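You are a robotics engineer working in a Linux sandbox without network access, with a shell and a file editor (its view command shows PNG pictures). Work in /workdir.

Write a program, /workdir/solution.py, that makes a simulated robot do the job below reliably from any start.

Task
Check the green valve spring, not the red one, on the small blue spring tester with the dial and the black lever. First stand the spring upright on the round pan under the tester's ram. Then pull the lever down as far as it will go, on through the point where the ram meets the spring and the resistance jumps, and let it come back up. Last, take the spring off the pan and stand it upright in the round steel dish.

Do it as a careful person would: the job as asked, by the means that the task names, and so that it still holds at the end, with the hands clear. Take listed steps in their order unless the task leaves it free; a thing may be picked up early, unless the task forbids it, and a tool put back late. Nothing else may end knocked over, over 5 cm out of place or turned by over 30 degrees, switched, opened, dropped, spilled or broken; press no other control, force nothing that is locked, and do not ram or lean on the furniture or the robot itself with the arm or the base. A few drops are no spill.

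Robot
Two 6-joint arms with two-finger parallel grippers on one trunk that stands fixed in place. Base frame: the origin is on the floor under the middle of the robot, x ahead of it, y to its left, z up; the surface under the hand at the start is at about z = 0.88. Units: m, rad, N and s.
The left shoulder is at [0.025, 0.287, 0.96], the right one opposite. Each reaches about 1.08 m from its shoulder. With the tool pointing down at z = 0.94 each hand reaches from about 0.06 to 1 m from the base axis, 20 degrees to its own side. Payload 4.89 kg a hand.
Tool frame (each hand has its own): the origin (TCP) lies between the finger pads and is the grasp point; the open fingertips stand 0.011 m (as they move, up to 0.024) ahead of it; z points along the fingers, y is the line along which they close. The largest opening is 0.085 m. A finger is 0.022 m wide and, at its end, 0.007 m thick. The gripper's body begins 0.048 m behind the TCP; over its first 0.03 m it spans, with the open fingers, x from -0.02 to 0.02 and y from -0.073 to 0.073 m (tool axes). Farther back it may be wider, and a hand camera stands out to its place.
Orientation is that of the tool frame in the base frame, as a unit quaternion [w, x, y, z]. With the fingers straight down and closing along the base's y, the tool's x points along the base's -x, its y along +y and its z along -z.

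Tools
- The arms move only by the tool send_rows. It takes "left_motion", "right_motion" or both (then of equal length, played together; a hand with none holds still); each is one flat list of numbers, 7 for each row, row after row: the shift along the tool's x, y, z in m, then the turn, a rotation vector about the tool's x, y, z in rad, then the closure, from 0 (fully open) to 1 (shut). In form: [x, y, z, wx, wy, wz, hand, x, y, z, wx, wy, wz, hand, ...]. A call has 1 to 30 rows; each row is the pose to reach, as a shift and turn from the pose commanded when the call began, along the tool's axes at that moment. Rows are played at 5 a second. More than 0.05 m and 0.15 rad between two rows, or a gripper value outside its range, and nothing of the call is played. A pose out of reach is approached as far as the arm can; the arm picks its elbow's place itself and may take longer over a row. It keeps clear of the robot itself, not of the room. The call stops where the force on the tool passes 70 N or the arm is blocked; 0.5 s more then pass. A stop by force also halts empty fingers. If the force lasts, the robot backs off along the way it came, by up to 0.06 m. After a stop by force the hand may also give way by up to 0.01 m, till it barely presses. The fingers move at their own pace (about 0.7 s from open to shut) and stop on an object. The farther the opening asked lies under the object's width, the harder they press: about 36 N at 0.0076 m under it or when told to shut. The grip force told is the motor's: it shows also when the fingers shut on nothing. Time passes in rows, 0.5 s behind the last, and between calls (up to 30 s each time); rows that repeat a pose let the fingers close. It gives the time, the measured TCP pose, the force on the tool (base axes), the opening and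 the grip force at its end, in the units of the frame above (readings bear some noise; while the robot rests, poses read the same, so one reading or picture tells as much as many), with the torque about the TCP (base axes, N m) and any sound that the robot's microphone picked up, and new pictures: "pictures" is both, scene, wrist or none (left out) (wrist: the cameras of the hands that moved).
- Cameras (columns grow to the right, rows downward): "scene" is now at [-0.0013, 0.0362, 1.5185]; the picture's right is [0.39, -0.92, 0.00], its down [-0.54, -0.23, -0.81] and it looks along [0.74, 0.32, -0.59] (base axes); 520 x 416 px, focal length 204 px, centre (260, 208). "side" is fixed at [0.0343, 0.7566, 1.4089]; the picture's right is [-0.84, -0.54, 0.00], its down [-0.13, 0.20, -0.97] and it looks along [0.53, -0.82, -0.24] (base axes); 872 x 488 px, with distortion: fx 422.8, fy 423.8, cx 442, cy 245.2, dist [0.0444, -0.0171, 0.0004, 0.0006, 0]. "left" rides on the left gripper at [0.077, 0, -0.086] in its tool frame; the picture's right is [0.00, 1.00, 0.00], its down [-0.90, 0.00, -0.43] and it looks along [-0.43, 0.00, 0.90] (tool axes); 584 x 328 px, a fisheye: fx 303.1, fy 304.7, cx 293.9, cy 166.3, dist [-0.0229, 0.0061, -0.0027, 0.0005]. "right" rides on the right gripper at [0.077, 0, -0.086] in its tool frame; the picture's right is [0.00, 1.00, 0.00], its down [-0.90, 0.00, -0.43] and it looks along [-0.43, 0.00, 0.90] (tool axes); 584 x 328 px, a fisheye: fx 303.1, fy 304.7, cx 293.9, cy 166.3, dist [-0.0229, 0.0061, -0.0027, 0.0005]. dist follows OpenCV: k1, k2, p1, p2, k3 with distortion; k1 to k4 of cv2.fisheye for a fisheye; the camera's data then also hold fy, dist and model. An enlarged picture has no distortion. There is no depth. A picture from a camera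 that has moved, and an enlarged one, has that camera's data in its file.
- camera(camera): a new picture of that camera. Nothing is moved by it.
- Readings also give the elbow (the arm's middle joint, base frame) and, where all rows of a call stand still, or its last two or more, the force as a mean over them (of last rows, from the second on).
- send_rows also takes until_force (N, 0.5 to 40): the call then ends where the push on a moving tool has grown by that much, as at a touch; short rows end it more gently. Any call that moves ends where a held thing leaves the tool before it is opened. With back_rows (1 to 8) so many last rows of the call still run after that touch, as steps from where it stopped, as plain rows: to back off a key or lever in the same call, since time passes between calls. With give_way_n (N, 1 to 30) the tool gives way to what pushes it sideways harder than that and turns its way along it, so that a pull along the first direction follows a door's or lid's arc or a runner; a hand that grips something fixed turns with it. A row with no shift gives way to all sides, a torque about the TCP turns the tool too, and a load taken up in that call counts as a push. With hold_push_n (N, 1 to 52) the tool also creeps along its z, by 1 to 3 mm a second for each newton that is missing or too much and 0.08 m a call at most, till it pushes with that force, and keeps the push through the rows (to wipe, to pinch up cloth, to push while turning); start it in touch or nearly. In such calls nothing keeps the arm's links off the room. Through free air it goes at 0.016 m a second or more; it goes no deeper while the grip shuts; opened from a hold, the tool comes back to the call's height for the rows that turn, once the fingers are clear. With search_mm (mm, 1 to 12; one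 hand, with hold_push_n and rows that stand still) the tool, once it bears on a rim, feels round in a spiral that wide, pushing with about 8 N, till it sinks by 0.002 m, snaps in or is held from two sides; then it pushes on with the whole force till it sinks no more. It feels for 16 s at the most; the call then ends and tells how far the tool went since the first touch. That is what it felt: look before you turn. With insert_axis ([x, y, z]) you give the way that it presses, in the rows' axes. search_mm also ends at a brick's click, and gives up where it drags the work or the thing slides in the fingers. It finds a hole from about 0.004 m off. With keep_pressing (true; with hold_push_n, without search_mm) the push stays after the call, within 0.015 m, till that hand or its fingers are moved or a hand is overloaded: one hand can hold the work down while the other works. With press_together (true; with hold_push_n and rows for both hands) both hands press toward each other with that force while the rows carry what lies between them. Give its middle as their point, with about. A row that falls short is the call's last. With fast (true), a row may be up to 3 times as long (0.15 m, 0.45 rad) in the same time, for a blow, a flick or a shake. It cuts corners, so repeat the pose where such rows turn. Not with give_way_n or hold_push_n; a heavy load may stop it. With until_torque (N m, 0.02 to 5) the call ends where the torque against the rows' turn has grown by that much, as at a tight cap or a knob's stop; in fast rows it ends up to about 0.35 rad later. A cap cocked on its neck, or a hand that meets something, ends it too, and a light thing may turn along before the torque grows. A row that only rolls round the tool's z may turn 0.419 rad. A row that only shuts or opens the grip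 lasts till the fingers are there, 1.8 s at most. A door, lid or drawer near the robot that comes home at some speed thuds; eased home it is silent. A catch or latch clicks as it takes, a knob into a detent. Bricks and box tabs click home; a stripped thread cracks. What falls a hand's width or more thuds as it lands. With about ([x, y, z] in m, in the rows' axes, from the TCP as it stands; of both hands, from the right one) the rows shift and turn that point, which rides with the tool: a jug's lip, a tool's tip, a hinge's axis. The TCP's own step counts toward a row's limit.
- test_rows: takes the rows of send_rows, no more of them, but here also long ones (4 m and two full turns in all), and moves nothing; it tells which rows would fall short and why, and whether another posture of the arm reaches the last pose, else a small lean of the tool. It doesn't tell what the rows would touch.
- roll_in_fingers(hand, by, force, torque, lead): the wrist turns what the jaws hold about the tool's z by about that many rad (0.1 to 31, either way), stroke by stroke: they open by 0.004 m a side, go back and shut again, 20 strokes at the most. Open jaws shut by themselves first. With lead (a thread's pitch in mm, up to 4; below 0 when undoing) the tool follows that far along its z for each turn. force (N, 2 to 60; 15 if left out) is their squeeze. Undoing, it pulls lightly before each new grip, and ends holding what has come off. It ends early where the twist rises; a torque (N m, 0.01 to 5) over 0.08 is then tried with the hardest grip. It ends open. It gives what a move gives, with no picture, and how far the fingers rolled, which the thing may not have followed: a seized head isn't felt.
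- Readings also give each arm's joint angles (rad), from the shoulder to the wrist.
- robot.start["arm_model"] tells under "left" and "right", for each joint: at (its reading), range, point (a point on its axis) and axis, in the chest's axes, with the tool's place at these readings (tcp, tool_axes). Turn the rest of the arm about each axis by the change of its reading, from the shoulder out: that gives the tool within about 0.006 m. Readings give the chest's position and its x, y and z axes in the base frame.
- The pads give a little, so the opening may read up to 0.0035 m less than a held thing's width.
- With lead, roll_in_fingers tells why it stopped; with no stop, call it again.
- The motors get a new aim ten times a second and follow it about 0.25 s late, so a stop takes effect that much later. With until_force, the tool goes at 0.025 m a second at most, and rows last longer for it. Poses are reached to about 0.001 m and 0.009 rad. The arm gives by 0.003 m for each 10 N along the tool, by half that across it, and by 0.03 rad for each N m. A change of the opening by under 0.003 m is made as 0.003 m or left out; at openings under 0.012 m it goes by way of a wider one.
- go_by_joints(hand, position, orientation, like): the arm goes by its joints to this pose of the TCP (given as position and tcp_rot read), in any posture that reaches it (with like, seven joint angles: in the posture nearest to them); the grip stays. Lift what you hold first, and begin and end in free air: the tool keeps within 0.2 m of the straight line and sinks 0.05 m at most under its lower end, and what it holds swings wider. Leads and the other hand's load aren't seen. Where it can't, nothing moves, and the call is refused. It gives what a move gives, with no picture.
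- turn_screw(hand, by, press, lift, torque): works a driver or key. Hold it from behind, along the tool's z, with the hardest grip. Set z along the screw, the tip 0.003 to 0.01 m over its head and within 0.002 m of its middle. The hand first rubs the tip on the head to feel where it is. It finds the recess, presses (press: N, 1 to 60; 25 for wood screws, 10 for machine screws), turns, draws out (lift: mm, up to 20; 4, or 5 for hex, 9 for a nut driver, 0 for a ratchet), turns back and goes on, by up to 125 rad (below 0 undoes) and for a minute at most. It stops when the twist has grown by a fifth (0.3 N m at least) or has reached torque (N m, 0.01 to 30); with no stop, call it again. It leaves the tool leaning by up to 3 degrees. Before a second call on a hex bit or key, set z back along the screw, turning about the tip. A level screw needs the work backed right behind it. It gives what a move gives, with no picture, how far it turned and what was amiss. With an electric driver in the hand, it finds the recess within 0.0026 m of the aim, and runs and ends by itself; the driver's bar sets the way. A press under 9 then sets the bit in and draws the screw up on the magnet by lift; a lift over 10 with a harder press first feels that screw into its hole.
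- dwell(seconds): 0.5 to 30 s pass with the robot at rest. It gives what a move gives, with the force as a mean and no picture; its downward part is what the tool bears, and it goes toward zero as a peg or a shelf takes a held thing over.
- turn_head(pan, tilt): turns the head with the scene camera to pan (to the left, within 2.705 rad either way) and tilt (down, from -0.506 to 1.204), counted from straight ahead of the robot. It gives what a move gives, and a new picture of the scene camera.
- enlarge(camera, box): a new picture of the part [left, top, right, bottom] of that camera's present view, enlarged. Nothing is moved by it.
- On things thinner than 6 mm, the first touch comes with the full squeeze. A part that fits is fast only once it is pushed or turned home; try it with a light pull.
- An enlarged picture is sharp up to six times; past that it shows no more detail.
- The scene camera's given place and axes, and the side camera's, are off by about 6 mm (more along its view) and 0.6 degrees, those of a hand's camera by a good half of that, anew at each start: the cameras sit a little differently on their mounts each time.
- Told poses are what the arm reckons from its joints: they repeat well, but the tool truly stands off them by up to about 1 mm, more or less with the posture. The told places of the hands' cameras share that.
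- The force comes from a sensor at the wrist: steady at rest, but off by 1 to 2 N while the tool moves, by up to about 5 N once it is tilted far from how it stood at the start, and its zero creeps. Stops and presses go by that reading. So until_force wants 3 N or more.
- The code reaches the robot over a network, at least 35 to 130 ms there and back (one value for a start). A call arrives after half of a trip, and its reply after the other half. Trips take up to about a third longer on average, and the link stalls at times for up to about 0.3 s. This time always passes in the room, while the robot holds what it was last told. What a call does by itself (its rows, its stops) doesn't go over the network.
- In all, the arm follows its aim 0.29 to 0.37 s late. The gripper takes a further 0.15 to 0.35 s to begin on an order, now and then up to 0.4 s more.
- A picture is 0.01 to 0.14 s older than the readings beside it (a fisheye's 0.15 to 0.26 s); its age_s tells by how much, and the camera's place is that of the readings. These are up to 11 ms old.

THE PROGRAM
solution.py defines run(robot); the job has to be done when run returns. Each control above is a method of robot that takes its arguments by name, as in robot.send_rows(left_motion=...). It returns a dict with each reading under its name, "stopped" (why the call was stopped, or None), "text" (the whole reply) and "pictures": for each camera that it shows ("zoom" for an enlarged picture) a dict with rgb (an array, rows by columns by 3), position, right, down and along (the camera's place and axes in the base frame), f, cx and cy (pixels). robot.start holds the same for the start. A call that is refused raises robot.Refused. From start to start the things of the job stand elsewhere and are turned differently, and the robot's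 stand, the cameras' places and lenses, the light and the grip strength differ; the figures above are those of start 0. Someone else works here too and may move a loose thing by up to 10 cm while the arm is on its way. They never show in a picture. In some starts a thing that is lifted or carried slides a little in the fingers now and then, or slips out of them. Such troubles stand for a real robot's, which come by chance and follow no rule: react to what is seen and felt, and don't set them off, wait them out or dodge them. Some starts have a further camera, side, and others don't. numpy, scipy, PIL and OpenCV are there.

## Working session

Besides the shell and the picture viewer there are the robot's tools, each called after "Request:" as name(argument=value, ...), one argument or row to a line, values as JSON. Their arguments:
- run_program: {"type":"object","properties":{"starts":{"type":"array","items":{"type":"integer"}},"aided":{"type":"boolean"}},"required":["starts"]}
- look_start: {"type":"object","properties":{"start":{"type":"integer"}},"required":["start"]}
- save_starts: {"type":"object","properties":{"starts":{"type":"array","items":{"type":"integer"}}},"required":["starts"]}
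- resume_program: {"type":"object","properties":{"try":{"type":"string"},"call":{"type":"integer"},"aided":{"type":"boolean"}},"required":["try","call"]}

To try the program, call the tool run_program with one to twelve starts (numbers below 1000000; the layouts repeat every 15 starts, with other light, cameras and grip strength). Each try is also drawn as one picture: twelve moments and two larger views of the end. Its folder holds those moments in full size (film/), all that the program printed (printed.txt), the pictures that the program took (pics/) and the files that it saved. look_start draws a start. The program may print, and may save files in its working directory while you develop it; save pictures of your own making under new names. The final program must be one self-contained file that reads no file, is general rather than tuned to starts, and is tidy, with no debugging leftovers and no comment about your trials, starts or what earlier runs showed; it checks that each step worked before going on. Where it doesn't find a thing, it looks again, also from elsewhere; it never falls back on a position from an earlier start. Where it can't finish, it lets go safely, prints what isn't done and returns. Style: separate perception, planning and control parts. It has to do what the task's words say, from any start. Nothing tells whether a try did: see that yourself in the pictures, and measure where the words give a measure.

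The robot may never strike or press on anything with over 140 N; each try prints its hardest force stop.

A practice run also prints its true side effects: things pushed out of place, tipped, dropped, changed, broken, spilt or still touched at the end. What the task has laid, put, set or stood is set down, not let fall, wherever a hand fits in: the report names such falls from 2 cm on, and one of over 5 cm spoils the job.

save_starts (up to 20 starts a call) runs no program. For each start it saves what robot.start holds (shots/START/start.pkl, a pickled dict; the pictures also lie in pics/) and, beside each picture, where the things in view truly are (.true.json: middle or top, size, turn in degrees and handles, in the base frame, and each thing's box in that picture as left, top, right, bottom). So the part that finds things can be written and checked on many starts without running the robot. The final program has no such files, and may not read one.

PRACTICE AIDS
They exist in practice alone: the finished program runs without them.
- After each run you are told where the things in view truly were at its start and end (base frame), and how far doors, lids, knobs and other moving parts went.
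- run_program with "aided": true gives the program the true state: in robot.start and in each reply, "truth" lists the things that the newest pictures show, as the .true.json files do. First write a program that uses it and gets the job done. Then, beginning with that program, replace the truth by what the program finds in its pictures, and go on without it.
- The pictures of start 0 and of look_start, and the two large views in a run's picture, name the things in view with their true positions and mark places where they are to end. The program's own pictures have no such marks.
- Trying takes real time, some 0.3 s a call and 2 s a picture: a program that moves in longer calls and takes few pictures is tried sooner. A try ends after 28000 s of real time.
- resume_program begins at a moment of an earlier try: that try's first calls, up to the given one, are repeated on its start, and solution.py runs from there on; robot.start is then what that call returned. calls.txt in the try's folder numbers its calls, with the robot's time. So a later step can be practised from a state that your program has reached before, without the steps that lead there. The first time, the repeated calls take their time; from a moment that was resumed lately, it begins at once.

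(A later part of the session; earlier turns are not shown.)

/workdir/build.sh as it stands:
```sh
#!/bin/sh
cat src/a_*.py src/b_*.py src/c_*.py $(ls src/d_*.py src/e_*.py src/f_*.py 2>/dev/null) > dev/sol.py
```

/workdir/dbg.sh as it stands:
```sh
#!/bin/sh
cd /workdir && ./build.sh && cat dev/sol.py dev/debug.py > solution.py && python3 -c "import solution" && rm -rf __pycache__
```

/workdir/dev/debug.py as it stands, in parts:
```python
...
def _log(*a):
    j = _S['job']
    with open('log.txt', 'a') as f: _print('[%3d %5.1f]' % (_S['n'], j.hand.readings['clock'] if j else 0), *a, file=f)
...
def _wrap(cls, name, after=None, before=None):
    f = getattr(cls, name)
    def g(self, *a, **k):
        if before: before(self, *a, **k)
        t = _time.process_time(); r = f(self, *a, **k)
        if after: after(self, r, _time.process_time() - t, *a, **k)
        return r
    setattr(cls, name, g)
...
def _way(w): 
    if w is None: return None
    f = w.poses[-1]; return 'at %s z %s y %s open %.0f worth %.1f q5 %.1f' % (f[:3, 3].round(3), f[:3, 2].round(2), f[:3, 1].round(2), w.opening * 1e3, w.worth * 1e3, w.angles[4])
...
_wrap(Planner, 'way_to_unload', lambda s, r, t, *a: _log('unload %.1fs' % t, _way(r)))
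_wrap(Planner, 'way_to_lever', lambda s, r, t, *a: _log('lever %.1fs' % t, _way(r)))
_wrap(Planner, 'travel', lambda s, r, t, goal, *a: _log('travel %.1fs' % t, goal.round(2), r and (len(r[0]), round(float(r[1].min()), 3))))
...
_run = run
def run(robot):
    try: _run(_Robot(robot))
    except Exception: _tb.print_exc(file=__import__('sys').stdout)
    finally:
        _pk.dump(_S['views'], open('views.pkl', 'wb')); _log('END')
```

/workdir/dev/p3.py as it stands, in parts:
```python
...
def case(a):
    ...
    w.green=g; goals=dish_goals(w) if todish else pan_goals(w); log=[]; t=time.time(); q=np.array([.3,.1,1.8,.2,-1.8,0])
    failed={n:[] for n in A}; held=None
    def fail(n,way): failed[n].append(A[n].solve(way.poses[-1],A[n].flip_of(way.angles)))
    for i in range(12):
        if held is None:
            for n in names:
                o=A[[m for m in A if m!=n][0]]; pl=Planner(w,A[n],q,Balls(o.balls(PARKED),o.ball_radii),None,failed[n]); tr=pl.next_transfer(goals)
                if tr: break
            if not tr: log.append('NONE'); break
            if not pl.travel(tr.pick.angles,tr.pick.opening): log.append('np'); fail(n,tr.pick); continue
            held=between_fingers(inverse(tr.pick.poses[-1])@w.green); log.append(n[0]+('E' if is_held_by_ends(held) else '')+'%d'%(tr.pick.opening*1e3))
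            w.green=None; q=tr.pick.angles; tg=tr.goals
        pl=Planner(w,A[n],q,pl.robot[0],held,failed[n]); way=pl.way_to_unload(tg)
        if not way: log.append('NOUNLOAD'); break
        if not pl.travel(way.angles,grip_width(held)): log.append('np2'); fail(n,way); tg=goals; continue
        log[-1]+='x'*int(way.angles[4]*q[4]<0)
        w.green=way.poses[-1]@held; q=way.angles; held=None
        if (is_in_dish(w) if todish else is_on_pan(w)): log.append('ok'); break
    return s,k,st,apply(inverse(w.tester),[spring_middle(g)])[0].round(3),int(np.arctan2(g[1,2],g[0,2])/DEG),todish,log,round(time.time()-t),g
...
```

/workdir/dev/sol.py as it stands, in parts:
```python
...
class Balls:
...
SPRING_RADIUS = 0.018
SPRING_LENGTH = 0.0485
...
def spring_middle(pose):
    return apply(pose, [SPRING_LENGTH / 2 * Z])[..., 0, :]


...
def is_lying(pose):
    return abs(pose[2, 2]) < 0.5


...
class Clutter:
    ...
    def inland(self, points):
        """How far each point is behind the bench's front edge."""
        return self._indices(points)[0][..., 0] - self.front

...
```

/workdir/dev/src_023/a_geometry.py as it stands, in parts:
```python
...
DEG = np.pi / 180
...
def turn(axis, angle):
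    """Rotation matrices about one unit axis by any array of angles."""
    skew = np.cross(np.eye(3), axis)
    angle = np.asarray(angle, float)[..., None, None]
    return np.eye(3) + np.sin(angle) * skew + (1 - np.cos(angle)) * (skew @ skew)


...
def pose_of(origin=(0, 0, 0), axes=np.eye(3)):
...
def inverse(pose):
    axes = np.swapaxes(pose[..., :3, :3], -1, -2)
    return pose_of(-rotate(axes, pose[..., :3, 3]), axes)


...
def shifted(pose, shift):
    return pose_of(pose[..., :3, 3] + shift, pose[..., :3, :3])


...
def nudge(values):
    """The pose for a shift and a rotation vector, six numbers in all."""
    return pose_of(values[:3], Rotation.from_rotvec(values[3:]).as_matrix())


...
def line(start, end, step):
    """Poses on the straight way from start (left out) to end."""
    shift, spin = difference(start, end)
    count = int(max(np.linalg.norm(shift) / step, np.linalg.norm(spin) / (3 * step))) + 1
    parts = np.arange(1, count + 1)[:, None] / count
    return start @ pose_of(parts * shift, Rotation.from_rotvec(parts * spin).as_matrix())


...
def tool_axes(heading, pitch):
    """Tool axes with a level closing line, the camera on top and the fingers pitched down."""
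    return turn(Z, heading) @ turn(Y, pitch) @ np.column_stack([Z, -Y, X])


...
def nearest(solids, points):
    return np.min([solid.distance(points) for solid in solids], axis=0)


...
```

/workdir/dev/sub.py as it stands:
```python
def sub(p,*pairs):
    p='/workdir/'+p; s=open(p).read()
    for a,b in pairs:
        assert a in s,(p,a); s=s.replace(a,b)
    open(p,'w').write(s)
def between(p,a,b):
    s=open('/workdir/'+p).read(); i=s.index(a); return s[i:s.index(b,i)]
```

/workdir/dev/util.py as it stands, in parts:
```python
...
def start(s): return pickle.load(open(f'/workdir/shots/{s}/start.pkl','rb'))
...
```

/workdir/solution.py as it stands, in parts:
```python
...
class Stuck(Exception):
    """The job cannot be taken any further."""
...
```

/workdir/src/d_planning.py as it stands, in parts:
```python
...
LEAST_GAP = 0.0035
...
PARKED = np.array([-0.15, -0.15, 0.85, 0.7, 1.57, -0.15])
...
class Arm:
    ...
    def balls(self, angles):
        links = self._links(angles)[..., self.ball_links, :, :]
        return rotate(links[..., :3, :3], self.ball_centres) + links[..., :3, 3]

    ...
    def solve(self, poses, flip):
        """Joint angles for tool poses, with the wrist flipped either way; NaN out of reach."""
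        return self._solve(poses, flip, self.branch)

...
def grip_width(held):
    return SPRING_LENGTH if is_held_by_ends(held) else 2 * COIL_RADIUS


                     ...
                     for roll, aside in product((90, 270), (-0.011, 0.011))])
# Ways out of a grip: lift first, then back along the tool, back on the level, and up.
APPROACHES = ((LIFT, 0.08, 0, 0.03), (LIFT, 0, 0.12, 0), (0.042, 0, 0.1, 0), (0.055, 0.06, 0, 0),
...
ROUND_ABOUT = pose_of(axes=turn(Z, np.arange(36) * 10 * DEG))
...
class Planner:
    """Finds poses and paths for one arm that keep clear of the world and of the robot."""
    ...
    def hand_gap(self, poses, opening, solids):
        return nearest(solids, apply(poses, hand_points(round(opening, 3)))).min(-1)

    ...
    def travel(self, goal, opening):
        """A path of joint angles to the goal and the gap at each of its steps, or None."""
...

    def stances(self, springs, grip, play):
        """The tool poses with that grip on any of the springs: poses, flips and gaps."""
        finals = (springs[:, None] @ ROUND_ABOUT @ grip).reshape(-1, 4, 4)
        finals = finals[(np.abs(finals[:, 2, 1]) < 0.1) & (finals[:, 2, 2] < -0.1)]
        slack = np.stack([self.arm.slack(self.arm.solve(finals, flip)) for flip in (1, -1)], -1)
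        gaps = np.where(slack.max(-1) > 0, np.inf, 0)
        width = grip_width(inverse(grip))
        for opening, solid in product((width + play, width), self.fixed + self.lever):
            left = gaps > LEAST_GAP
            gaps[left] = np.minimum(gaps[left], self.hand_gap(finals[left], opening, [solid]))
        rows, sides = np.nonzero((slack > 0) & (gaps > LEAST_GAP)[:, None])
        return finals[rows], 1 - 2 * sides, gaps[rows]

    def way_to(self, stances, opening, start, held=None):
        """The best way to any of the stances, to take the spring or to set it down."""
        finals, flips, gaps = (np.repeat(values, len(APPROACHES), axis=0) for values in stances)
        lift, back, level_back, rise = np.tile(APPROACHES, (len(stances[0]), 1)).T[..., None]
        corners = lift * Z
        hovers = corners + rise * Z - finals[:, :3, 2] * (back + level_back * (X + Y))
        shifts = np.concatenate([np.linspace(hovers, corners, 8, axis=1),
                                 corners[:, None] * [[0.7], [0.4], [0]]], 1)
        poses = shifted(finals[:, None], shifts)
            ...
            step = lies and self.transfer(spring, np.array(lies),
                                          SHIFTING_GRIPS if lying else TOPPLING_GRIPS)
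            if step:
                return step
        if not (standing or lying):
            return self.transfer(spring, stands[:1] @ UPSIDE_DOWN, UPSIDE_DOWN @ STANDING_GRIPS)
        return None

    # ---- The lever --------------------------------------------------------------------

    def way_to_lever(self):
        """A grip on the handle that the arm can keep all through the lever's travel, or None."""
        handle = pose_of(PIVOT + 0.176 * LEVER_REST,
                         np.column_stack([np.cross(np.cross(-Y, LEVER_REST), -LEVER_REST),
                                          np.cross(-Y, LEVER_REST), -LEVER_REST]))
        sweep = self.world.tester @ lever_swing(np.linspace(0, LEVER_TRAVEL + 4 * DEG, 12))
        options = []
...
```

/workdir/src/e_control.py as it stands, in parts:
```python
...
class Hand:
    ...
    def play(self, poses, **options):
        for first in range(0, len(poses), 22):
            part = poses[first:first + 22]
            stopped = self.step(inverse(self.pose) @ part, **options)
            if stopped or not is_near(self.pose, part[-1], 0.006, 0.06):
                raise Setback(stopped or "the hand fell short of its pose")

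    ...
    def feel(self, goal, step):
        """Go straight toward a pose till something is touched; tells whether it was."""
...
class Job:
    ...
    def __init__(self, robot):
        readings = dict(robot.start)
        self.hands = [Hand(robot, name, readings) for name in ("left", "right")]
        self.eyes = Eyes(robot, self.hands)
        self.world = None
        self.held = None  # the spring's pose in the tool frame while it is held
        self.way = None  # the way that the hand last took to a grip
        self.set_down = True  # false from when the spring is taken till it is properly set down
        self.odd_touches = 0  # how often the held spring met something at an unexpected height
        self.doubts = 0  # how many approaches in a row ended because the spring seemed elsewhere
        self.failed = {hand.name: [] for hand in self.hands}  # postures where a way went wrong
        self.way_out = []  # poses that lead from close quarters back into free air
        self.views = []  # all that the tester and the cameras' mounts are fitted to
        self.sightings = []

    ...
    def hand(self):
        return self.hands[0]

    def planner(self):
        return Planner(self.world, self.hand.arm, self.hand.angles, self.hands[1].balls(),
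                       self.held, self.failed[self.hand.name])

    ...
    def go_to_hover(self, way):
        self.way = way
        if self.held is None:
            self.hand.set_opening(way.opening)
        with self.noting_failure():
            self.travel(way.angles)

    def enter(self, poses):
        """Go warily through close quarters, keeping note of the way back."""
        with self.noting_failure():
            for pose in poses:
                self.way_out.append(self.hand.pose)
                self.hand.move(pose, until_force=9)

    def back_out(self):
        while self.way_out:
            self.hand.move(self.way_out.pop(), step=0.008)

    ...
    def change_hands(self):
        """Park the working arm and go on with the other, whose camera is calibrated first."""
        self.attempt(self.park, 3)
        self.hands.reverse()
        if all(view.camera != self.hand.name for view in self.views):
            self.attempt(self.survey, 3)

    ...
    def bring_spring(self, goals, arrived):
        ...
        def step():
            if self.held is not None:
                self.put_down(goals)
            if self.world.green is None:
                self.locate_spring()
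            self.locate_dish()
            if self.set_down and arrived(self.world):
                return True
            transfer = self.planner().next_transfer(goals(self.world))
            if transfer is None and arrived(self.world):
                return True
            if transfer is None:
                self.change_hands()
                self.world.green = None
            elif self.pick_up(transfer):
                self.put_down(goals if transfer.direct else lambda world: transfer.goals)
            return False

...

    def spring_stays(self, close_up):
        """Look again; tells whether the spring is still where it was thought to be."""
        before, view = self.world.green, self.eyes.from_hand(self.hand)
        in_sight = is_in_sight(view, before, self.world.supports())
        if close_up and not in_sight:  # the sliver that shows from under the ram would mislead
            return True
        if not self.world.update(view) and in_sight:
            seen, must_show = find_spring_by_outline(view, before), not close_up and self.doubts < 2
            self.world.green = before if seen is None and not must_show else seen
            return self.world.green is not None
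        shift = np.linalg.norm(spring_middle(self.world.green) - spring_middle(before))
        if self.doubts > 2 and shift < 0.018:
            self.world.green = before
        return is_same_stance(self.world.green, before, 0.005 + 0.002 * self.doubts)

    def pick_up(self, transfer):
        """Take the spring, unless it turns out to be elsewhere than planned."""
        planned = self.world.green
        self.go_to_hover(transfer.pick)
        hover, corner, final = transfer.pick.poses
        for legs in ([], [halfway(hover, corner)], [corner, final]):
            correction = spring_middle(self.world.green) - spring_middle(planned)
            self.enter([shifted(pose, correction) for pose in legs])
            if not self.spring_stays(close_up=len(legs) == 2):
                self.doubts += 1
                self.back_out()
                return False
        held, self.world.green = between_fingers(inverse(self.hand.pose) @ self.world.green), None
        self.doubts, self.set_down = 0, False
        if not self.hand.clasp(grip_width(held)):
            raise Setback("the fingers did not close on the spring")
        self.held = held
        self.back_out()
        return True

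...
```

```bash
cd /workdir; python - <<'EOF'
import sys; sys.path.insert(0,'dev')
from sub import *
sub('src/d_planning.py',
('''# Ways out of a grip:''','''# The shut hand with the lower edge of its fingertips on the origin.
NUDGING_POSES = np.array([pose_of(axes=tool_axes(0, pitch * DEG))
                          @ pose_of((0.009, 0, -0.024), turn(Z, roll))
                          for pitch, roll in product((85, 70, 55), (0, np.pi))])
NUDGE = 0.028
# Ways out of a grip:'''),
(between('src/d_planning.py','    def stances(self','    def way_to(self'),
'''    def feasible(self, finals, openings):
        """Those tool poses that the arm reaches with the hand clear: poses, flips and gaps."""
        slack = np.stack([self.arm.slack(self.arm.solve(finals, flip)) for flip in (1, -1)], -1)
        gaps = np.where(slack.max(-1) > 0, np.inf, 0)
        for opening, solid in product(openings, self.fixed + self.lever):
            left = gaps > LEAST_GAP
            gaps[left] = np.minimum(gaps[left], self.hand_gap(finals[left], opening, [solid]))
        rows, sides = np.nonzero((slack > 0) & (gaps > LEAST_GAP)[:, None])
        return finals[rows], 1 - 2 * sides, gaps[rows]

    def stances(self, springs, grip, play):
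        """The feasible tool poses with that grip on any of the springs."""
        finals = (springs[:, None] @ ROUND_ABOUT @ grip).reshape(-1, 4, 4)
        finals = finals[(np.abs(finals[:, 2, 1]) < 0.1) & (finals[:, 2, 2] < -0.1)]
        width = grip_width(inverse(grip))
        return self.feasible(finals, (width + play, width))

'''),
('''    # ---- The lever ----''','''    def way_to_nudge(self):
        """A way onto the top of a hemmed-in spring, or None, and the shift that frees it."""
        spring = self.world.green
        rise = SPRING_RADIUS if is_lying(spring) else SPRING_LENGTH / 2
        top, draws = spring_middle(spring) + rise * Z, NUDGE * ROUND_ABOUT[:, :3, 0]
        rolled = top + draws / 2
        room = np.minimum(nearest(self.fixed, rolled), self.world.clutter.inland(rolled) - 0.04)
        draw = draws[np.argmax(room - 0.15 * np.abs(draws @ spring[:3, 2]))]
        finals = pose_of(top - 0.15 * draw) @ ROUND_ABOUT[::3, None] @ NUDGING_POSES
        finals = finals.reshape(-1, 4, 4)
        clear = self.hand_gap(shifted(finals, draw), 0, self.fixed + self.lever) > LEAST_GAP
        return self.way_to(self.feasible(finals[clear], [0]), 0, self.angles), draw

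    # ---- The lever ----'''))
sub('src/e_control.py',
('''            if transfer is None:
                self.change_hands()
                self.world.green = None
''','''            if transfer is None:
                if not self.nudge():
                    self.change_hands()
                self.world.green = None
'''),
('''    def spring_stays(self''','''    def nudge(self):
        """Roll a hemmed-in spring into the open, unless it is the other arm's turn to try."""
        way, draw = self.planner().way_to_nudge()
        if way is None or self.nudges >= (2 if is_lying(self.world.green) else 0):
            self.nudges = -1
            return False
        self.nudges += 1
        self.go_to_hover(way)
        self.world.green = None
        self.enter(way.poses[1:2])
        if self.hand.feel(shifted(way.poses[-1], -0.006 * Z), step=0.0012):
            pressed = shifted(self.hand.pose, -0.002 * Z)
            self.way_out.append(shifted(pressed, draw + 0.02 * Z))
            poses = np.vstack([pressed[None], line(pressed, shifted(pressed, draw), 0.003)])
            self.hand.play(poses, until_force=25)
        self.back_out()
        return True

    def spring_stays(self'''),
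('''        self.doubts = 0  # how many''','''        self.nudges = 0  # how often in a row the working arm has nudged the spring
        self.doubts = 0  # how many'''),
('''        self.doubts, self.set_down = 0, False''','''        self.doubts, self.nudges, self.set_down = 0, 0, False'''))
EOF
./build.sh; sed -n 1,90p src/a_geometry.py | grep -n "def \|\"\"\"" ; grep -n "def line" -A8 src/a_geometry.py; grep -n "class Box" -A25 src/a_geometry.py
```

```text
1:"""Check the green valve spring on the spring tester and stand it in the steel dish.
6:"""
26:def unit(vectors):
31:def dot(a, b):
35:def wrap(angle):
39:def ramp(value, zero, one):
43:def turn(axis, angle):
44:    """Rotation matrices about one unit axis by any array of angles."""
50:def rotate(axes, vectors):
54:def angle_about(axis, a, b):
58:def pose_of(origin=(0, 0, 0), axes=np.eye(3)):
67:def inverse(pose):
72:def apply(pose, points):
73:    """Points (n, 3) carried by poses (..., 4, 4), as an array (..., n, 3)."""
78:def shifted(pose, shift):
82:def halfway(start, end):
86:def nudge(values):
87:    """The pose for a shift and a rotation vector, six numbers in all."""
97:def line(start, end, step):
98-    """Poses on the straight way from start (left out) to end."""
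99-    shift, spin = difference(start, end)
100-    count = int(max(np.linalg.norm(shift) / step, np.linalg.norm(spin) / (3 * step))) + 1
101-    parts = np.arange(1, count + 1)[:, None] / count
102-    return start @ pose_of(parts * shift, Rotation.from_rotvec(parts * spin).as_matrix())
103-
104-
105-def is_near(pose, other, distance, angle):
123:class Box:
124-    low: tuple
125-    high: tuple
126-
127-    def distance(self, points):
128-        gap = np.maximum(self.low - points, points - self.high)
129-        return np.linalg.norm(np.maximum(gap, 0), axis=-1) + np.minimum(gap.max(-1), 0)
130-
131-    def skin(self, step):
132-        """Points spread over the surface."""
133-        points = lattice(*[np.linspace(a, b, int((b - a) / step) + 2)
134-                           for a, b in zip(self.low, self.high)])
135-        return points[self.distance(points) > -1e-6]
136-
137-
138-@dataclass(frozen=True)
139-class Rod:
140-    """A cylinder between two points; with a bore it is a tube."""
141-    start: np.ndarray
142-    end: np.ndarray
143-    radius: float
144-    bore: float = 0.0
145-
146-    def distance(self, points):
147-        length = np.linalg.norm(self.end - self.start)
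148-        offset = points - self.start
```

```bash
cd /workdir; python - <<'EOF'
import sys; sys.path.insert(0,'dev')
from sub import *
sub('src/d_planning.py',('NUDGING_POSES','ROLLING_POSES'),('NUDGE = 0.028','ROLLING_STROKE = 0.028'),
('NUDGE *','ROLLING_STROKE *'),('way_to_nudge','way_to_roll'))
sub('src/e_control.py',
(between('src/e_control.py','            if transfer is None:\n                if not self.nudge','            elif self.pick_up'),
'''            if transfer is None:
                self.get_unstuck()
'''),
(between('src/e_control.py','    def nudge(self):','    def spring_stays(self'),
'''    def get_unstuck(self):
        """With no grip on offer, roll the spring into the open or let the other arm try."""
        self.dead_ends += 1
        way, draw = self.planner().way_to_roll()
        if way is None or self.dead_ends % 3 == (0 if is_lying(self.world.green) else 1):
            self.change_hands()
            self.world.green = None
            return
        self.go_to_hover(way)
        if self.spring_stays(close_up=False):
            self.world.green = None
            self.enter(way.poses[1:2])
            if self.hand.feel(shifted(way.poses[-1], -0.006 * Z), step=0.0012):
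                pressed = shifted(self.hand.pose, -0.002 * Z)
                self.way_out.append(shifted(pressed, draw + 0.02 * Z))
                stroke = line(pressed, shifted(pressed, draw), 0.003)
                self.hand.play(np.vstack([pressed[None], stroke]), until_force=25)
            self.back_out()

'''),
('''        self.nudges = 0  # how often in a row the working arm has nudged the spring
''','''        self.dead_ends = 0  # how often in a row no grip on the spring could be planned
'''),
('self.doubts, self.nudges, self.set_down','self.doubts, self.dead_ends, self.set_down'))
EOF
./build.sh; cd dev; python - <<'EOF'
s=open('p3.py').read()
s=s.replace("""            if not tr: log.append('NONE'); break
""","""            if not tr:
                for n in names:
                    o=A[[m for m in A if m!=n][0]]; pl=Planner(w,A[n],q,Balls(o.balls(PARKED),o.ball_radii),None,failed[n]); way,draw=pl.way_to_roll()
                    if way: break
                if not way or not pl.travel(way.angles,0): log.append('NONE'); break
                log.append('roll%d/%d'%(np.arcsin(-way.poses[-1][2,2])/DEG,way.worth*1e3)); w.green=shifted(w.green,draw*.4); continue
""")
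open('p3.py','w').write(s)
EOF
python p3.py "[(3,2),(4,1),(12,6),(14,3),(1,102),(3,100),(4,103),(10,101),(11,100),(14,100)]" v
```

```text
3 2 0 [-0.077 -0.054  0.029] 0 False ['NONE'] 2
4 1 1 [-0.162 -0.026  0.032] -148 True ['roll55/2', 'r44', 'r56', 'ok'] 13
12 6 1 [-0.084 -0.36   0.018] 129 False ['NONE'] 10
14 3 2 [-0.027  0.083  0.029] 101 True ['NONE'] 9
1 102 1 [-0.203  0.182  0.032] 38 True ['roll55/0', 'r56', 'r56', 'ok'] 18
3 100 1 [-0.184  0.103  0.032] -176 True ['roll55/2', 'r44', 'r56', 'ok'] 15
4 103 1 [-0.203  0.021  0.032] -143 True ['roll55/2', 'r56', 'r56', 'ok'] 12
10 101 1 [-0.099  0.231  0.032] 0 True ['roll55/-2', 'r56', 'r56', 'ok'] 14
11 100 1 [-0.172  0.27   0.032] -161 True ['roll55/-3', 'rE58', 'r56', 'ok'] 16
14 100 1 [-0.198  0.214  0.032] -98 True ['roll55/0', 'r44', 'r56', 'ok'] 16
Counter({3: 7, 'NONE': 3}) [13.5 16.2 18. ]
```

```bash
cd /workdir; python - <<'EOF'
import sys; sys.path.insert(0,'dev')
from sub import *
sub('src/d_planning.py',('product((85, 70, 55), (0, np.pi))','product((85, 70, 55, 35), (0, np.pi))'),
(between('src/d_planning.py','        finals = pose_of(top - 0.15','    # ---- The lever'),
'''        for share in (-0.15, 0) if is_lying(spring) else (0.3,):
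            finals = pose_of(top + share * draw) @ ROUND_ABOUT[::3, None] @ ROLLING_POSES
            finals = finals.reshape(-1, 4, 4)
            clear = self.hand_gap(shifted(finals, draw), 0, self.fixed + self.lever) > LEAST_GAP
            way = self.way_to(self.feasible(finals[clear], [0]), 0, self.angles)
            if way:
                break
        return way, draw

'''))
EOF
./build.sh; cd dev; python p3.py "[(3,2),(4,1),(12,6),(14,3),(1,102),(3,100),(4,103),(10,101),(11,100),(14,100)]" v
```

```text
3 2 0 [-0.077 -0.054  0.029] 0 False ['roll35/15', 'r56', 'ok'] 4
4 1 1 [-0.162 -0.026  0.032] -148 True ['roll35/14', 'r44', 'r56', 'ok'] 12
12 6 1 [-0.084 -0.36   0.018] 129 False ['roll35/4', 'r44', 'r56', 'ok'] 13
14 3 2 [-0.027  0.083  0.029] 101 True ['roll35/10', 'r44', 'r56', 'np2', 'ok'] 18
1 102 1 [-0.203  0.182  0.032] 38 True ['roll35/15', 'r56', 'r56', 'ok'] 18
3 100 1 [-0.184  0.103  0.032] -176 True ['roll35/14', 'r44', 'r56', 'ok'] 13
4 103 1 [-0.203  0.021  0.032] -143 True ['roll35/14', 'r56', 'r56', 'ok'] 12
10 101 1 [-0.099  0.231  0.032] 0 True ['roll35/8', 'r56', 'r56', 'ok'] 13
11 100 1 [-0.172  0.27   0.032] -161 True ['roll35/8', 'rE58', 'r56', 'ok'] 15
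14 100 1 [-0.198  0.214  0.032] -98 True ['roll35/8', 'r44', 'r56', 'ok'] 16
Counter({3: 8, 2: 1, 4: 1}) [13. 18. 18.]
```

```bash
cd /workdir; python - <<'EOF'
s=open('dev/debug.py').read()
s=s.replace("_wrap(Planner, 'way_to_lever'","_wrap(Planner, 'way_to_roll', lambda s, r, t, *a: _log('roll %.1fs' % t, _way(r[0]), r[1]))\n_wrap(Planner, 'way_to_lever'")
open('dev/debug.py','w').write(s)
EOF
./dbg.sh; cat >> solution.py <<'EOF'

_nt = Planner.next_transfer; _left = [2]
def _forced(self, goals):
    _left[0] -= 1
    if _left[0] >= 0: return None
    raise Stuck("test over")
Planner.next_transfer = _forced
EOF
```

```text
(no output)
```

Request:
resume_program(
  try="023_start132",
  call=136,
)

```text
start 132: the program ran to its end; ended at 296 s after 0 calls; force stops 0; side effects: valve spring tipped; valve spring was dropped, not set down; valve spring was let fall 5 cm into its place; picture: runs/025_start132/film.png
truly, at the start (base frame, m): valve spring middle [0.668, -0.323, 0.897], turned 83.0 degrees; spring tester pan top [0.755, -0.05, 0.965], turned -90.0 degrees; spring tester lever middle [0.696, -0.096, 1.235], turned to -0.0 degrees (shut 0.0, open 75.0); parts dish top [0.551, 0.085, 0.894], turned 27.0 degrees
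truly, at the end (base frame, m): valve spring middle [0.576, 0.071, 0.911], turned 134.0 degrees; spring tester pan top [0.755, -0.05, 0.965], turned -90.0 degrees; spring tester lever middle [0.696, -0.096, 1.235], turned to -0.0 degrees (shut 0.0, open 75.0); parts dish top [0.551, 0.085, 0.894], turned 27.0 degrees; steel parts dish middle [0.551, 0.085, 0.901], turned 27.0 degrees; first spring retainer middle [0.595, 0.089, 0.911], slid to -0.0 (shut 0.0, open 0.016); spring tester ram middle [0.755, -0.05, 1.09], slid to 0.0 (shut 0.0, open 0.04); spare spark plug middle [0.591, 0.32, 0.888], turned -90.0 degrees; spark test button middle [0.745, 0.295, 0.955], slid to -0.0 (shut 0.0, open 0.004); sooty spark plug middle [0.591, 0.39, 0.888], turned -90.0 degrees; spark plug tester switch middle [0.737, 0.36, 0.95], turned to 0.0 degrees (shut 0.0, open 90.0); second spring retainer middle [0.59, -0.373, 0.923], slid to -0.0 (shut 0.0, open 0.016); valve spring middle [0.59, -0.373, 0.897], turned -90.0 degrees; spark plug tester hood middle [0.845, 0.33, 1.101], turned to -0.0 degrees (shut 0.0, open 100.0); plug cleaning button middle [0.745, 0.42, 0.955], slid to -0.0 (shut 0.0, open 0.004)
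truly, parts that move: spring tester lever turns from 0 (shut) to 75 (open) degrees: -0 at the start, -0 to -0 on the way, -0 at the end; first spring retainer slides from 0 (shut) to 16 (open) mm: -0 at the start, -0 to -0 on the way, -0 at the end; spring tester ram slides from 0 (shut) to 40 (open) mm: 0 at the start, 0 to 0 on the way, 0 at the end; spark test button slides from 0 (shut) to 4 (open) mm: -0 at the start, -0 to -0 on the way, -0 at the end; spark plug tester switch turns from 0 (shut) to 90 (open) degrees: 0 at the start, 0 to 0 on the way, 0 at the end; second spring retainer slides from 0 (shut) to 16 (open) mm: -0 at the start, -0 to -0 on the way, -0 at the end; spark plug tester hood turns from 0 (shut) to 100 (open) degrees: -0 at the start, -0 to -0 on the way, -0 at the end; plug cleaning button slides from 0 (shut) to 4 (open) mm: -0 at the start, -0 to -0 on the way, -0 at the end
Traceback (most recent call last):
  File "solution.py", line 2283, in run
    try: _run(_Robot(robot))
         ~~~~^^^^^^^^^^^^^^^
  File "solution.py", line 2181, in run
    job = Job(robot)
  File "solution.py", line 2279, in _job
    def _job(self, robot): _init(self, robot); _S['job'] = self
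                           ~~~~~^^^^^^^^^^^^^
  File "solution.py", line 1761, in __init__
    self.eyes = Eyes(robot, self.hands)
                ~~~~^^^^^^^^^^^^^^^^^^^
  File "solution.py", line 1074, in __init__
    self.head = View(robot.start["pictures"]["scene"], "scene")
                     ~~~~~~~~~~~~~~~~~~~~~~~^^^^^^^^^
KeyError: 'scene'
```

```bash
cd /workdir; python - <<'EOF'
s=open('dev/debug.py').read()
s=s.replace("def run(robot):\n    try:","def run(robot):\n    if 'scene' not in (robot.start.get('pictures') or {}): robot.start['pictures'] = robot.camera(camera='scene')['pictures']\n    try:")
open('dev/debug.py','w').write(s)
EOF
./dbg.sh; cat > dev/force.py <<'EOF'

_nt = Planner.next_transfer; _left = [2]
def _forced(self, goals):
    _left[0] -= 1
    if _left[0] >= 0: return None
    raise Stuck("test over")
Planner.next_transfer = _forced
EOF
cat dev/force.py >> solution.py; cat src/c_zeyes.py | sed -n 1,60p
```

```text
class Eyes:
    """Takes pictures and keeps the corrections of the cameras' mounts."""

    def __init__(self, robot, hands):
        self.robot, self.hands = robot, hands
        self.mounts = {name: np.zeros(6) for name in ("scene", "left", "right")}
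        self.head = View(robot.start["pictures"]["scene"], "scene")

    def _view(self, camera, box, **in_the_way):
        if box is None:
            picture = self.robot.camera(camera=camera)["pictures"][camera]
        else:
            box = [int(edge) for edge in box]
            picture = self.robot.enlarge(camera=camera, box=box)["pictures"]["zoom"]
        return View(picture, camera, self.mounts[camera], **in_the_way)

    def from_hand(self, hand, wide=False):
        """The hand camera's whole picture, or its middle square enlarged."""
        height, width = self.robot.start["pictures"][hand.name]["rgb"].shape[:2]
        box = None if wide else [(width - height) / 2, 0, (width + height) / 2, height]
        return self._view(hand.name, box, tool=hand.pose, opening=hand.opening)

    def turn_head(self, pan, tilt):
        reply = self.robot.turn_head(pan=float(pan), tilt=float(np.clip(tilt, 0, 1.2)))
        self.head = View(reply["pictures"]["scene"], "scene")
        return self.head

    def face(self, point):
        x, y, z = point - self.head.eye
        self.turn_head(np.arctan2(y, x), np.arctan2(-z, np.hypot(x, y)))

    def frame(self, points):
        """The box of the head camera's picture in which the points show."""
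        pixels = np.clip(self.head.project(points), 0, self.head.size)
        return [*pixels.min(0), *pixels.max(0)]

    def from_head(self, box=None):
        return self._view("scene", box, arms=[hand.balls() for hand in self.hands])

    def overview(self, tester):
        corners = apply(tester, lattice([-0.38, 0.12], [-0.48, 0.48], [0, 0.15]))
        return self.from_head(self.frame(corners))

    def search_tester(self):
        """The tester's pose to a centimetre or two, from the head camera, or None."""
        start_pan = np.arctan2(self.head.pose[1, 2], self.head.pose[0, 2])
        for turn_by, tilt in [(None, None), *product((0, 0.6, -0.6, 1.2, -1.2), (0.6, 0.35))]:
            view = self.head if turn_by is None else self.turn_head(start_pan + turn_by, tilt)
            guess = spot_tester(view)
            if guess is None:
                continue
            self.face(apply(guess, [(-0.1, 0, 0.05)])[0])
            about = apply(guess, lattice([-0.16, 0.16], [-0.2, 0.2], [0, 0.33]))
            closer = self._view("scene", self.frame(about))
            tester, quality = fit_tester([closer], guess, [0.03, 0.02, 0.012, 0.008, 0.005])
            if quality > 0.5:
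                return tester, closer
        return None
```

Request:
resume_program(
  try="023_start132",
  call=136,
)

```text
start 132: the program ran to its end; ended at 308 s after 6 calls; force stops 0; side effects: valve spring tipped; valve spring was dropped, not set down; valve spring was let fall 5 cm into its place; picture: runs/026_start132/film.png
truly, at the start (base frame, m): valve spring middle [0.668, -0.323, 0.897], turned 83.0 degrees; spring tester pan top [0.755, -0.05, 0.965], turned -90.0 degrees; spring tester lever middle [0.696, -0.096, 1.235], turned to -0.0 degrees (shut 0.0, open 75.0); parts dish top [0.551, 0.085, 0.894], turned 27.0 degrees
truly, at the end (base frame, m): valve spring middle [0.576, 0.071, 0.911], turned 134.0 degrees; spring tester pan top [0.755, -0.05, 0.965], turned -90.0 degrees; spring tester lever middle [0.696, -0.096, 1.235], turned to -0.0 degrees (shut 0.0, open 75.0); parts dish top [0.551, 0.085, 0.894], turned 27.0 degrees; spring tester ram middle [0.755, -0.05, 1.09], slid to 0.0 (shut 0.0, open 0.04); steel parts dish middle [0.551, 0.085, 0.901], turned 27.0 degrees; first spring retainer middle [0.595, 0.089, 0.911], slid to -0.0 (shut 0.0, open 0.016); second spring retainer middle [0.59, -0.373, 0.923], slid to -0.0 (shut 0.0, open 0.016); valve spring middle [0.59, -0.373, 0.897], turned -90.0 degrees
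truly, parts that move: spring tester lever turns from 0 (shut) to 75 (open) degrees: -0 at the start, -0 to -0 on the way, -0 at the end; first spring retainer slides from 0 (shut) to 16 (open) mm: -0 at the start, -0 to -0 on the way, -0 at the end; spring tester ram slides from 0 (shut) to 40 (open) mm: 0 at the start, 0 to 0 on the way, 0 at the end; spark test button slides from 0 (shut) to 4 (open) mm: -0 at the start, -0 to -0 on the way, -0 at the end; spark plug tester switch turns from 0 (shut) to 90 (open) degrees: 0 at the start, 0 to 0 on the way, 0 at the end; second spring retainer slides from 0 (shut) to 16 (open) mm: -0 at the start, -0 to -0 on the way, -0 at the end; spark plug tester hood turns from 0 (shut) to 100 (open) degrees: -0 at the start, -0 to -0 on the way, -0 at the end; plug cleaning button slides from 0 (shut) to 4 (open) mm: -0 at the start, -0 to -0 on the way, -0 at the end
Traceback (most recent call last):
  File "solution.py", line 2284, in run
    try: _run(_Robot(robot))
         ~~~~^^^^^^^^^^^^^^^
  File "solution.py", line 2189, in run
    step()
    ~~~~^^
  File "solution.py", line 1856, in begin
    self.change_hands()
    ~~~~~~~~~~~~~~~~~^^
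  File "solution.py", line 1864, in change_hands
    self.attempt(self.survey, 3)
    ~~~~~~~~~~~~^^^^^^^^^^^^^^^^
  File "solution.py", line 1830, in attempt
    if step():
       ~~~~^^
  File "solution.py", line 2211, in g
    t = _time.process_time(); r = f(self, *a, **k)
                                  ~^^^^^^^^^^^^^^^
  File "solution.py", line 1879, in survey
    closer.append(self.eyes.from_hand(self.hand))
                  ~~~~~~~~~~~~~~~~~~~^^^^^^^^^^^
  File "solution.py", line 1086, in from_hand
    height, width = self.robot.start["pictures"][hand.name]["rgb"].shape[:2]
                    ~~~~~~~~~~~~~~~~~~~~~~~~~~~~^^^^^^^^^^^
KeyError: 'right'
```

```bash
cd /workdir; python - <<'EOF'
s=open('dev/debug.py').read()
s=s.replace("robot.start['pictures'] = robot.camera(camera='scene')['pictures']","robot.start['pictures'] = {c: robot.camera(camera=c)['pictures'][c] for c in ('scene', 'left', 'right')}")
open('dev/debug.py','w').write(s)
EOF
./dbg.sh; cat dev/force.py >> solution.py
```

```text
(no output)
```

Request:
resume_program(
  try="023_start132",
  call=136,
)

```text
start 132: the program ran to its end; ended at 399 s after 47 calls; force stops 0; side effects: valve spring tipped; valve spring was dropped, not set down; valve spring was let fall 5 cm into its place; picture: runs/027_start132/film.png
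truly, at the start (base frame, m): valve spring middle [0.668, -0.323, 0.897], turned 83.0 degrees; spring tester pan top [0.755, -0.05, 0.965], turned -90.0 degrees; spring tester lever middle [0.696, -0.096, 1.235], turned to -0.0 degrees (shut 0.0, open 75.0); parts dish top [0.551, 0.085, 0.894], turned 27.0 degrees
truly, at the end (base frame, m): valve spring middle [0.563, 0.089, 0.911], turned -46.0 degrees; spring tester pan top [0.755, -0.05, 0.965], turned -90.0 degrees; spring tester lever middle [0.696, -0.096, 1.235], turned to -0.0 degrees (shut 0.0, open 75.0); parts dish top [0.551, 0.085, 0.894], turned 27.0 degrees
truly, parts that move: spring tester lever turns from 0 (shut) to 75 (open) degrees: -0 at the start, -0 to -0 on the way, -0 at the end; first spring retainer slides from 0 (shut) to 16 (open) mm: -0 at the start, -0 to 0.5 on the way, -0 at the end; spring tester ram slides from 0 (shut) to 40 (open) mm: 0 at the start, 0 to 0 on the way, 0 at the end; spark test button slides from 0 (shut) to 4 (open) mm: -0 at the start, -0 to -0 on the way, -0 at the end; spark plug tester switch turns from 0 (shut) to 90 (open) degrees: 0 at the start, 0 to 0 on the way, 0 at the end; second spring retainer slides from 0 (shut) to 16 (open) mm: -0 at the start, -0 to -0 on the way, -0 at the end; spark plug tester hood turns from 0 (shut) to 100 (open) degrees: -0 at the start, -0 to -0 on the way, -0 at the end; plug cleaning button slides from 0 (shut) to 4 (open) mm: -0 at the start, -0 to -0 on the way, -0 at the end
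Stopped: test over. Not done: stand the green spring on the pan; pull the lever and let it come back up; stand the spring in the dish; take the hand away
```

```bash
cd /workdir; grep -v "aim\|scene" runs/027_start132/log.txt | cut -c1-190 | tail -32
```

```text
[  3 296.0] travel 0.0s [-0.15 -0.15  0.85  0.7   1.57 -0.15] (1, 0.067)
[  4 302.5] travel 0.1s [ 0.64 -0.33  2.01  0.11 -1.99  0.  ] (73, -0.028)
[  8 307.9] travel 0.0s [ 0.57 -0.23  2.1   0.1  -1.91  0.07] (13, 0.046)
[ 12 310.2] travel 0.1s [ 0.56  0.03  1.38 -0.91 -1.83  0.24] (64, 0.047)
[ 16 312.5] travel 0.1s [ 0.64 -0.19  2.07  0.1  -2.01  0.09] (65, 0.044)
[ 20 314.9] pads [-1.3638  1.5101  3.3634] 0.98
[ 20 314.9]  see#7 right G (array([0.603, 0.088, 0.914]), 1) R - D -
[ 20 314.9]  see#11 right G - R - D -
[ 20 314.9]  see#15 right G (array([0.574, 0.068, 0.915]), 0) R [ 0.59  -0.373  0.9  ] D [0.551 0.083 0.897]
[ 20 314.9]  see#19 right G - R [ 0.589 -0.373  0.9  ] D -
[ 20 314.9] survey True right tester [ 0.757  -0.0502  0.8827] yaw 0.07 mount [-0.0014  0.0015  0.0031 -0.0007 -0.0015  0.0045]
[ 20 314.9] roll 0.4s at [0.574 0.057 0.954] z [ 0.41  0.71 -0.57] y [ 0.87 -0.5   0.  ] open 0 worth 14.0 q5 -0.9 [-0.018   0.0214  0.    ]
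[ 21 333.6] travel 0.1s [ 0.22  0.33  1.76 -0.28 -0.93 -0.56] (87, 0.027)
[ 23 336.4]  see#23 right G (array([0.573, 0.065, 0.915]), 0) R - D -
[ 25 343.3] STOP stopped in row 10 (right hand): the force on the tool changed by as much as was asked; the
[ 25 346.0] feel True left 3.0 F [0.7 0.1 2.1] T [-0.13  0.16  0.06]
[ 29 353.9]  see#29 right G (array([0.566, 0.074, 0.915]), 0) R - D -
[ 29 353.9] travel 0.1s [ 0.7   0.26  1.55 -0.48 -1.79  0.19] (74, 0.025)
[ 31 358.6]  see#31 right G (array([0.565, 0.075, 0.915]), 0) R - D [0.55  0.084 0.897]
[ 31 358.6] roll 0.4s at [0.565 0.064 0.954] z [ 0.41  0.71 -0.57] y [ 0.87 -0.5   0.  ] open 0 worth 14.6 q5 -0.9 [-0.018   0.0214  0.    ]
[ 31 358.6] travel 0.1s [ 0.24  0.32  1.78 -0.27 -0.94 -0.54] (62, 0.024)
[ 33 364.0]  see#33 right G (array([0.566, 0.075, 0.915]), 0) R - D -
[ 35 370.8] STOP stopped in row 9 (right hand): the force on the tool changed by as much as was asked; the 
[ 35 373.4] feel True left 3.2 F [0.7 0.4 2.7] T [-0.17  0.19  0.04]
[ 39 381.4]  see#39 right G (array([0.559, 0.083, 0.915]), 0) R - D -
[ 39 381.4] travel 0.1s [ 0.73  0.27  1.54 -0.49 -1.81  0.2 ] (75, 0.023)
[ 41 386.8]  see#41 right G (array([0.558, 0.088, 0.915]), 0) R - D [0.55  0.084 0.897]
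[ 41 386.8] travel 0.1s [-0.15 -0.15  0.85  0.7   1.57 -0.15] (175, 0.06)
[ 44 398.9] Stopped: test over. Not done: stand the green spring on the pan; pull the lever and let it come back up; stand the spring in the dish; take the hand away
[ 44 398.9] END
```

```bash
cd /workdir; ./dbg.sh
```

```text
(no output)
```

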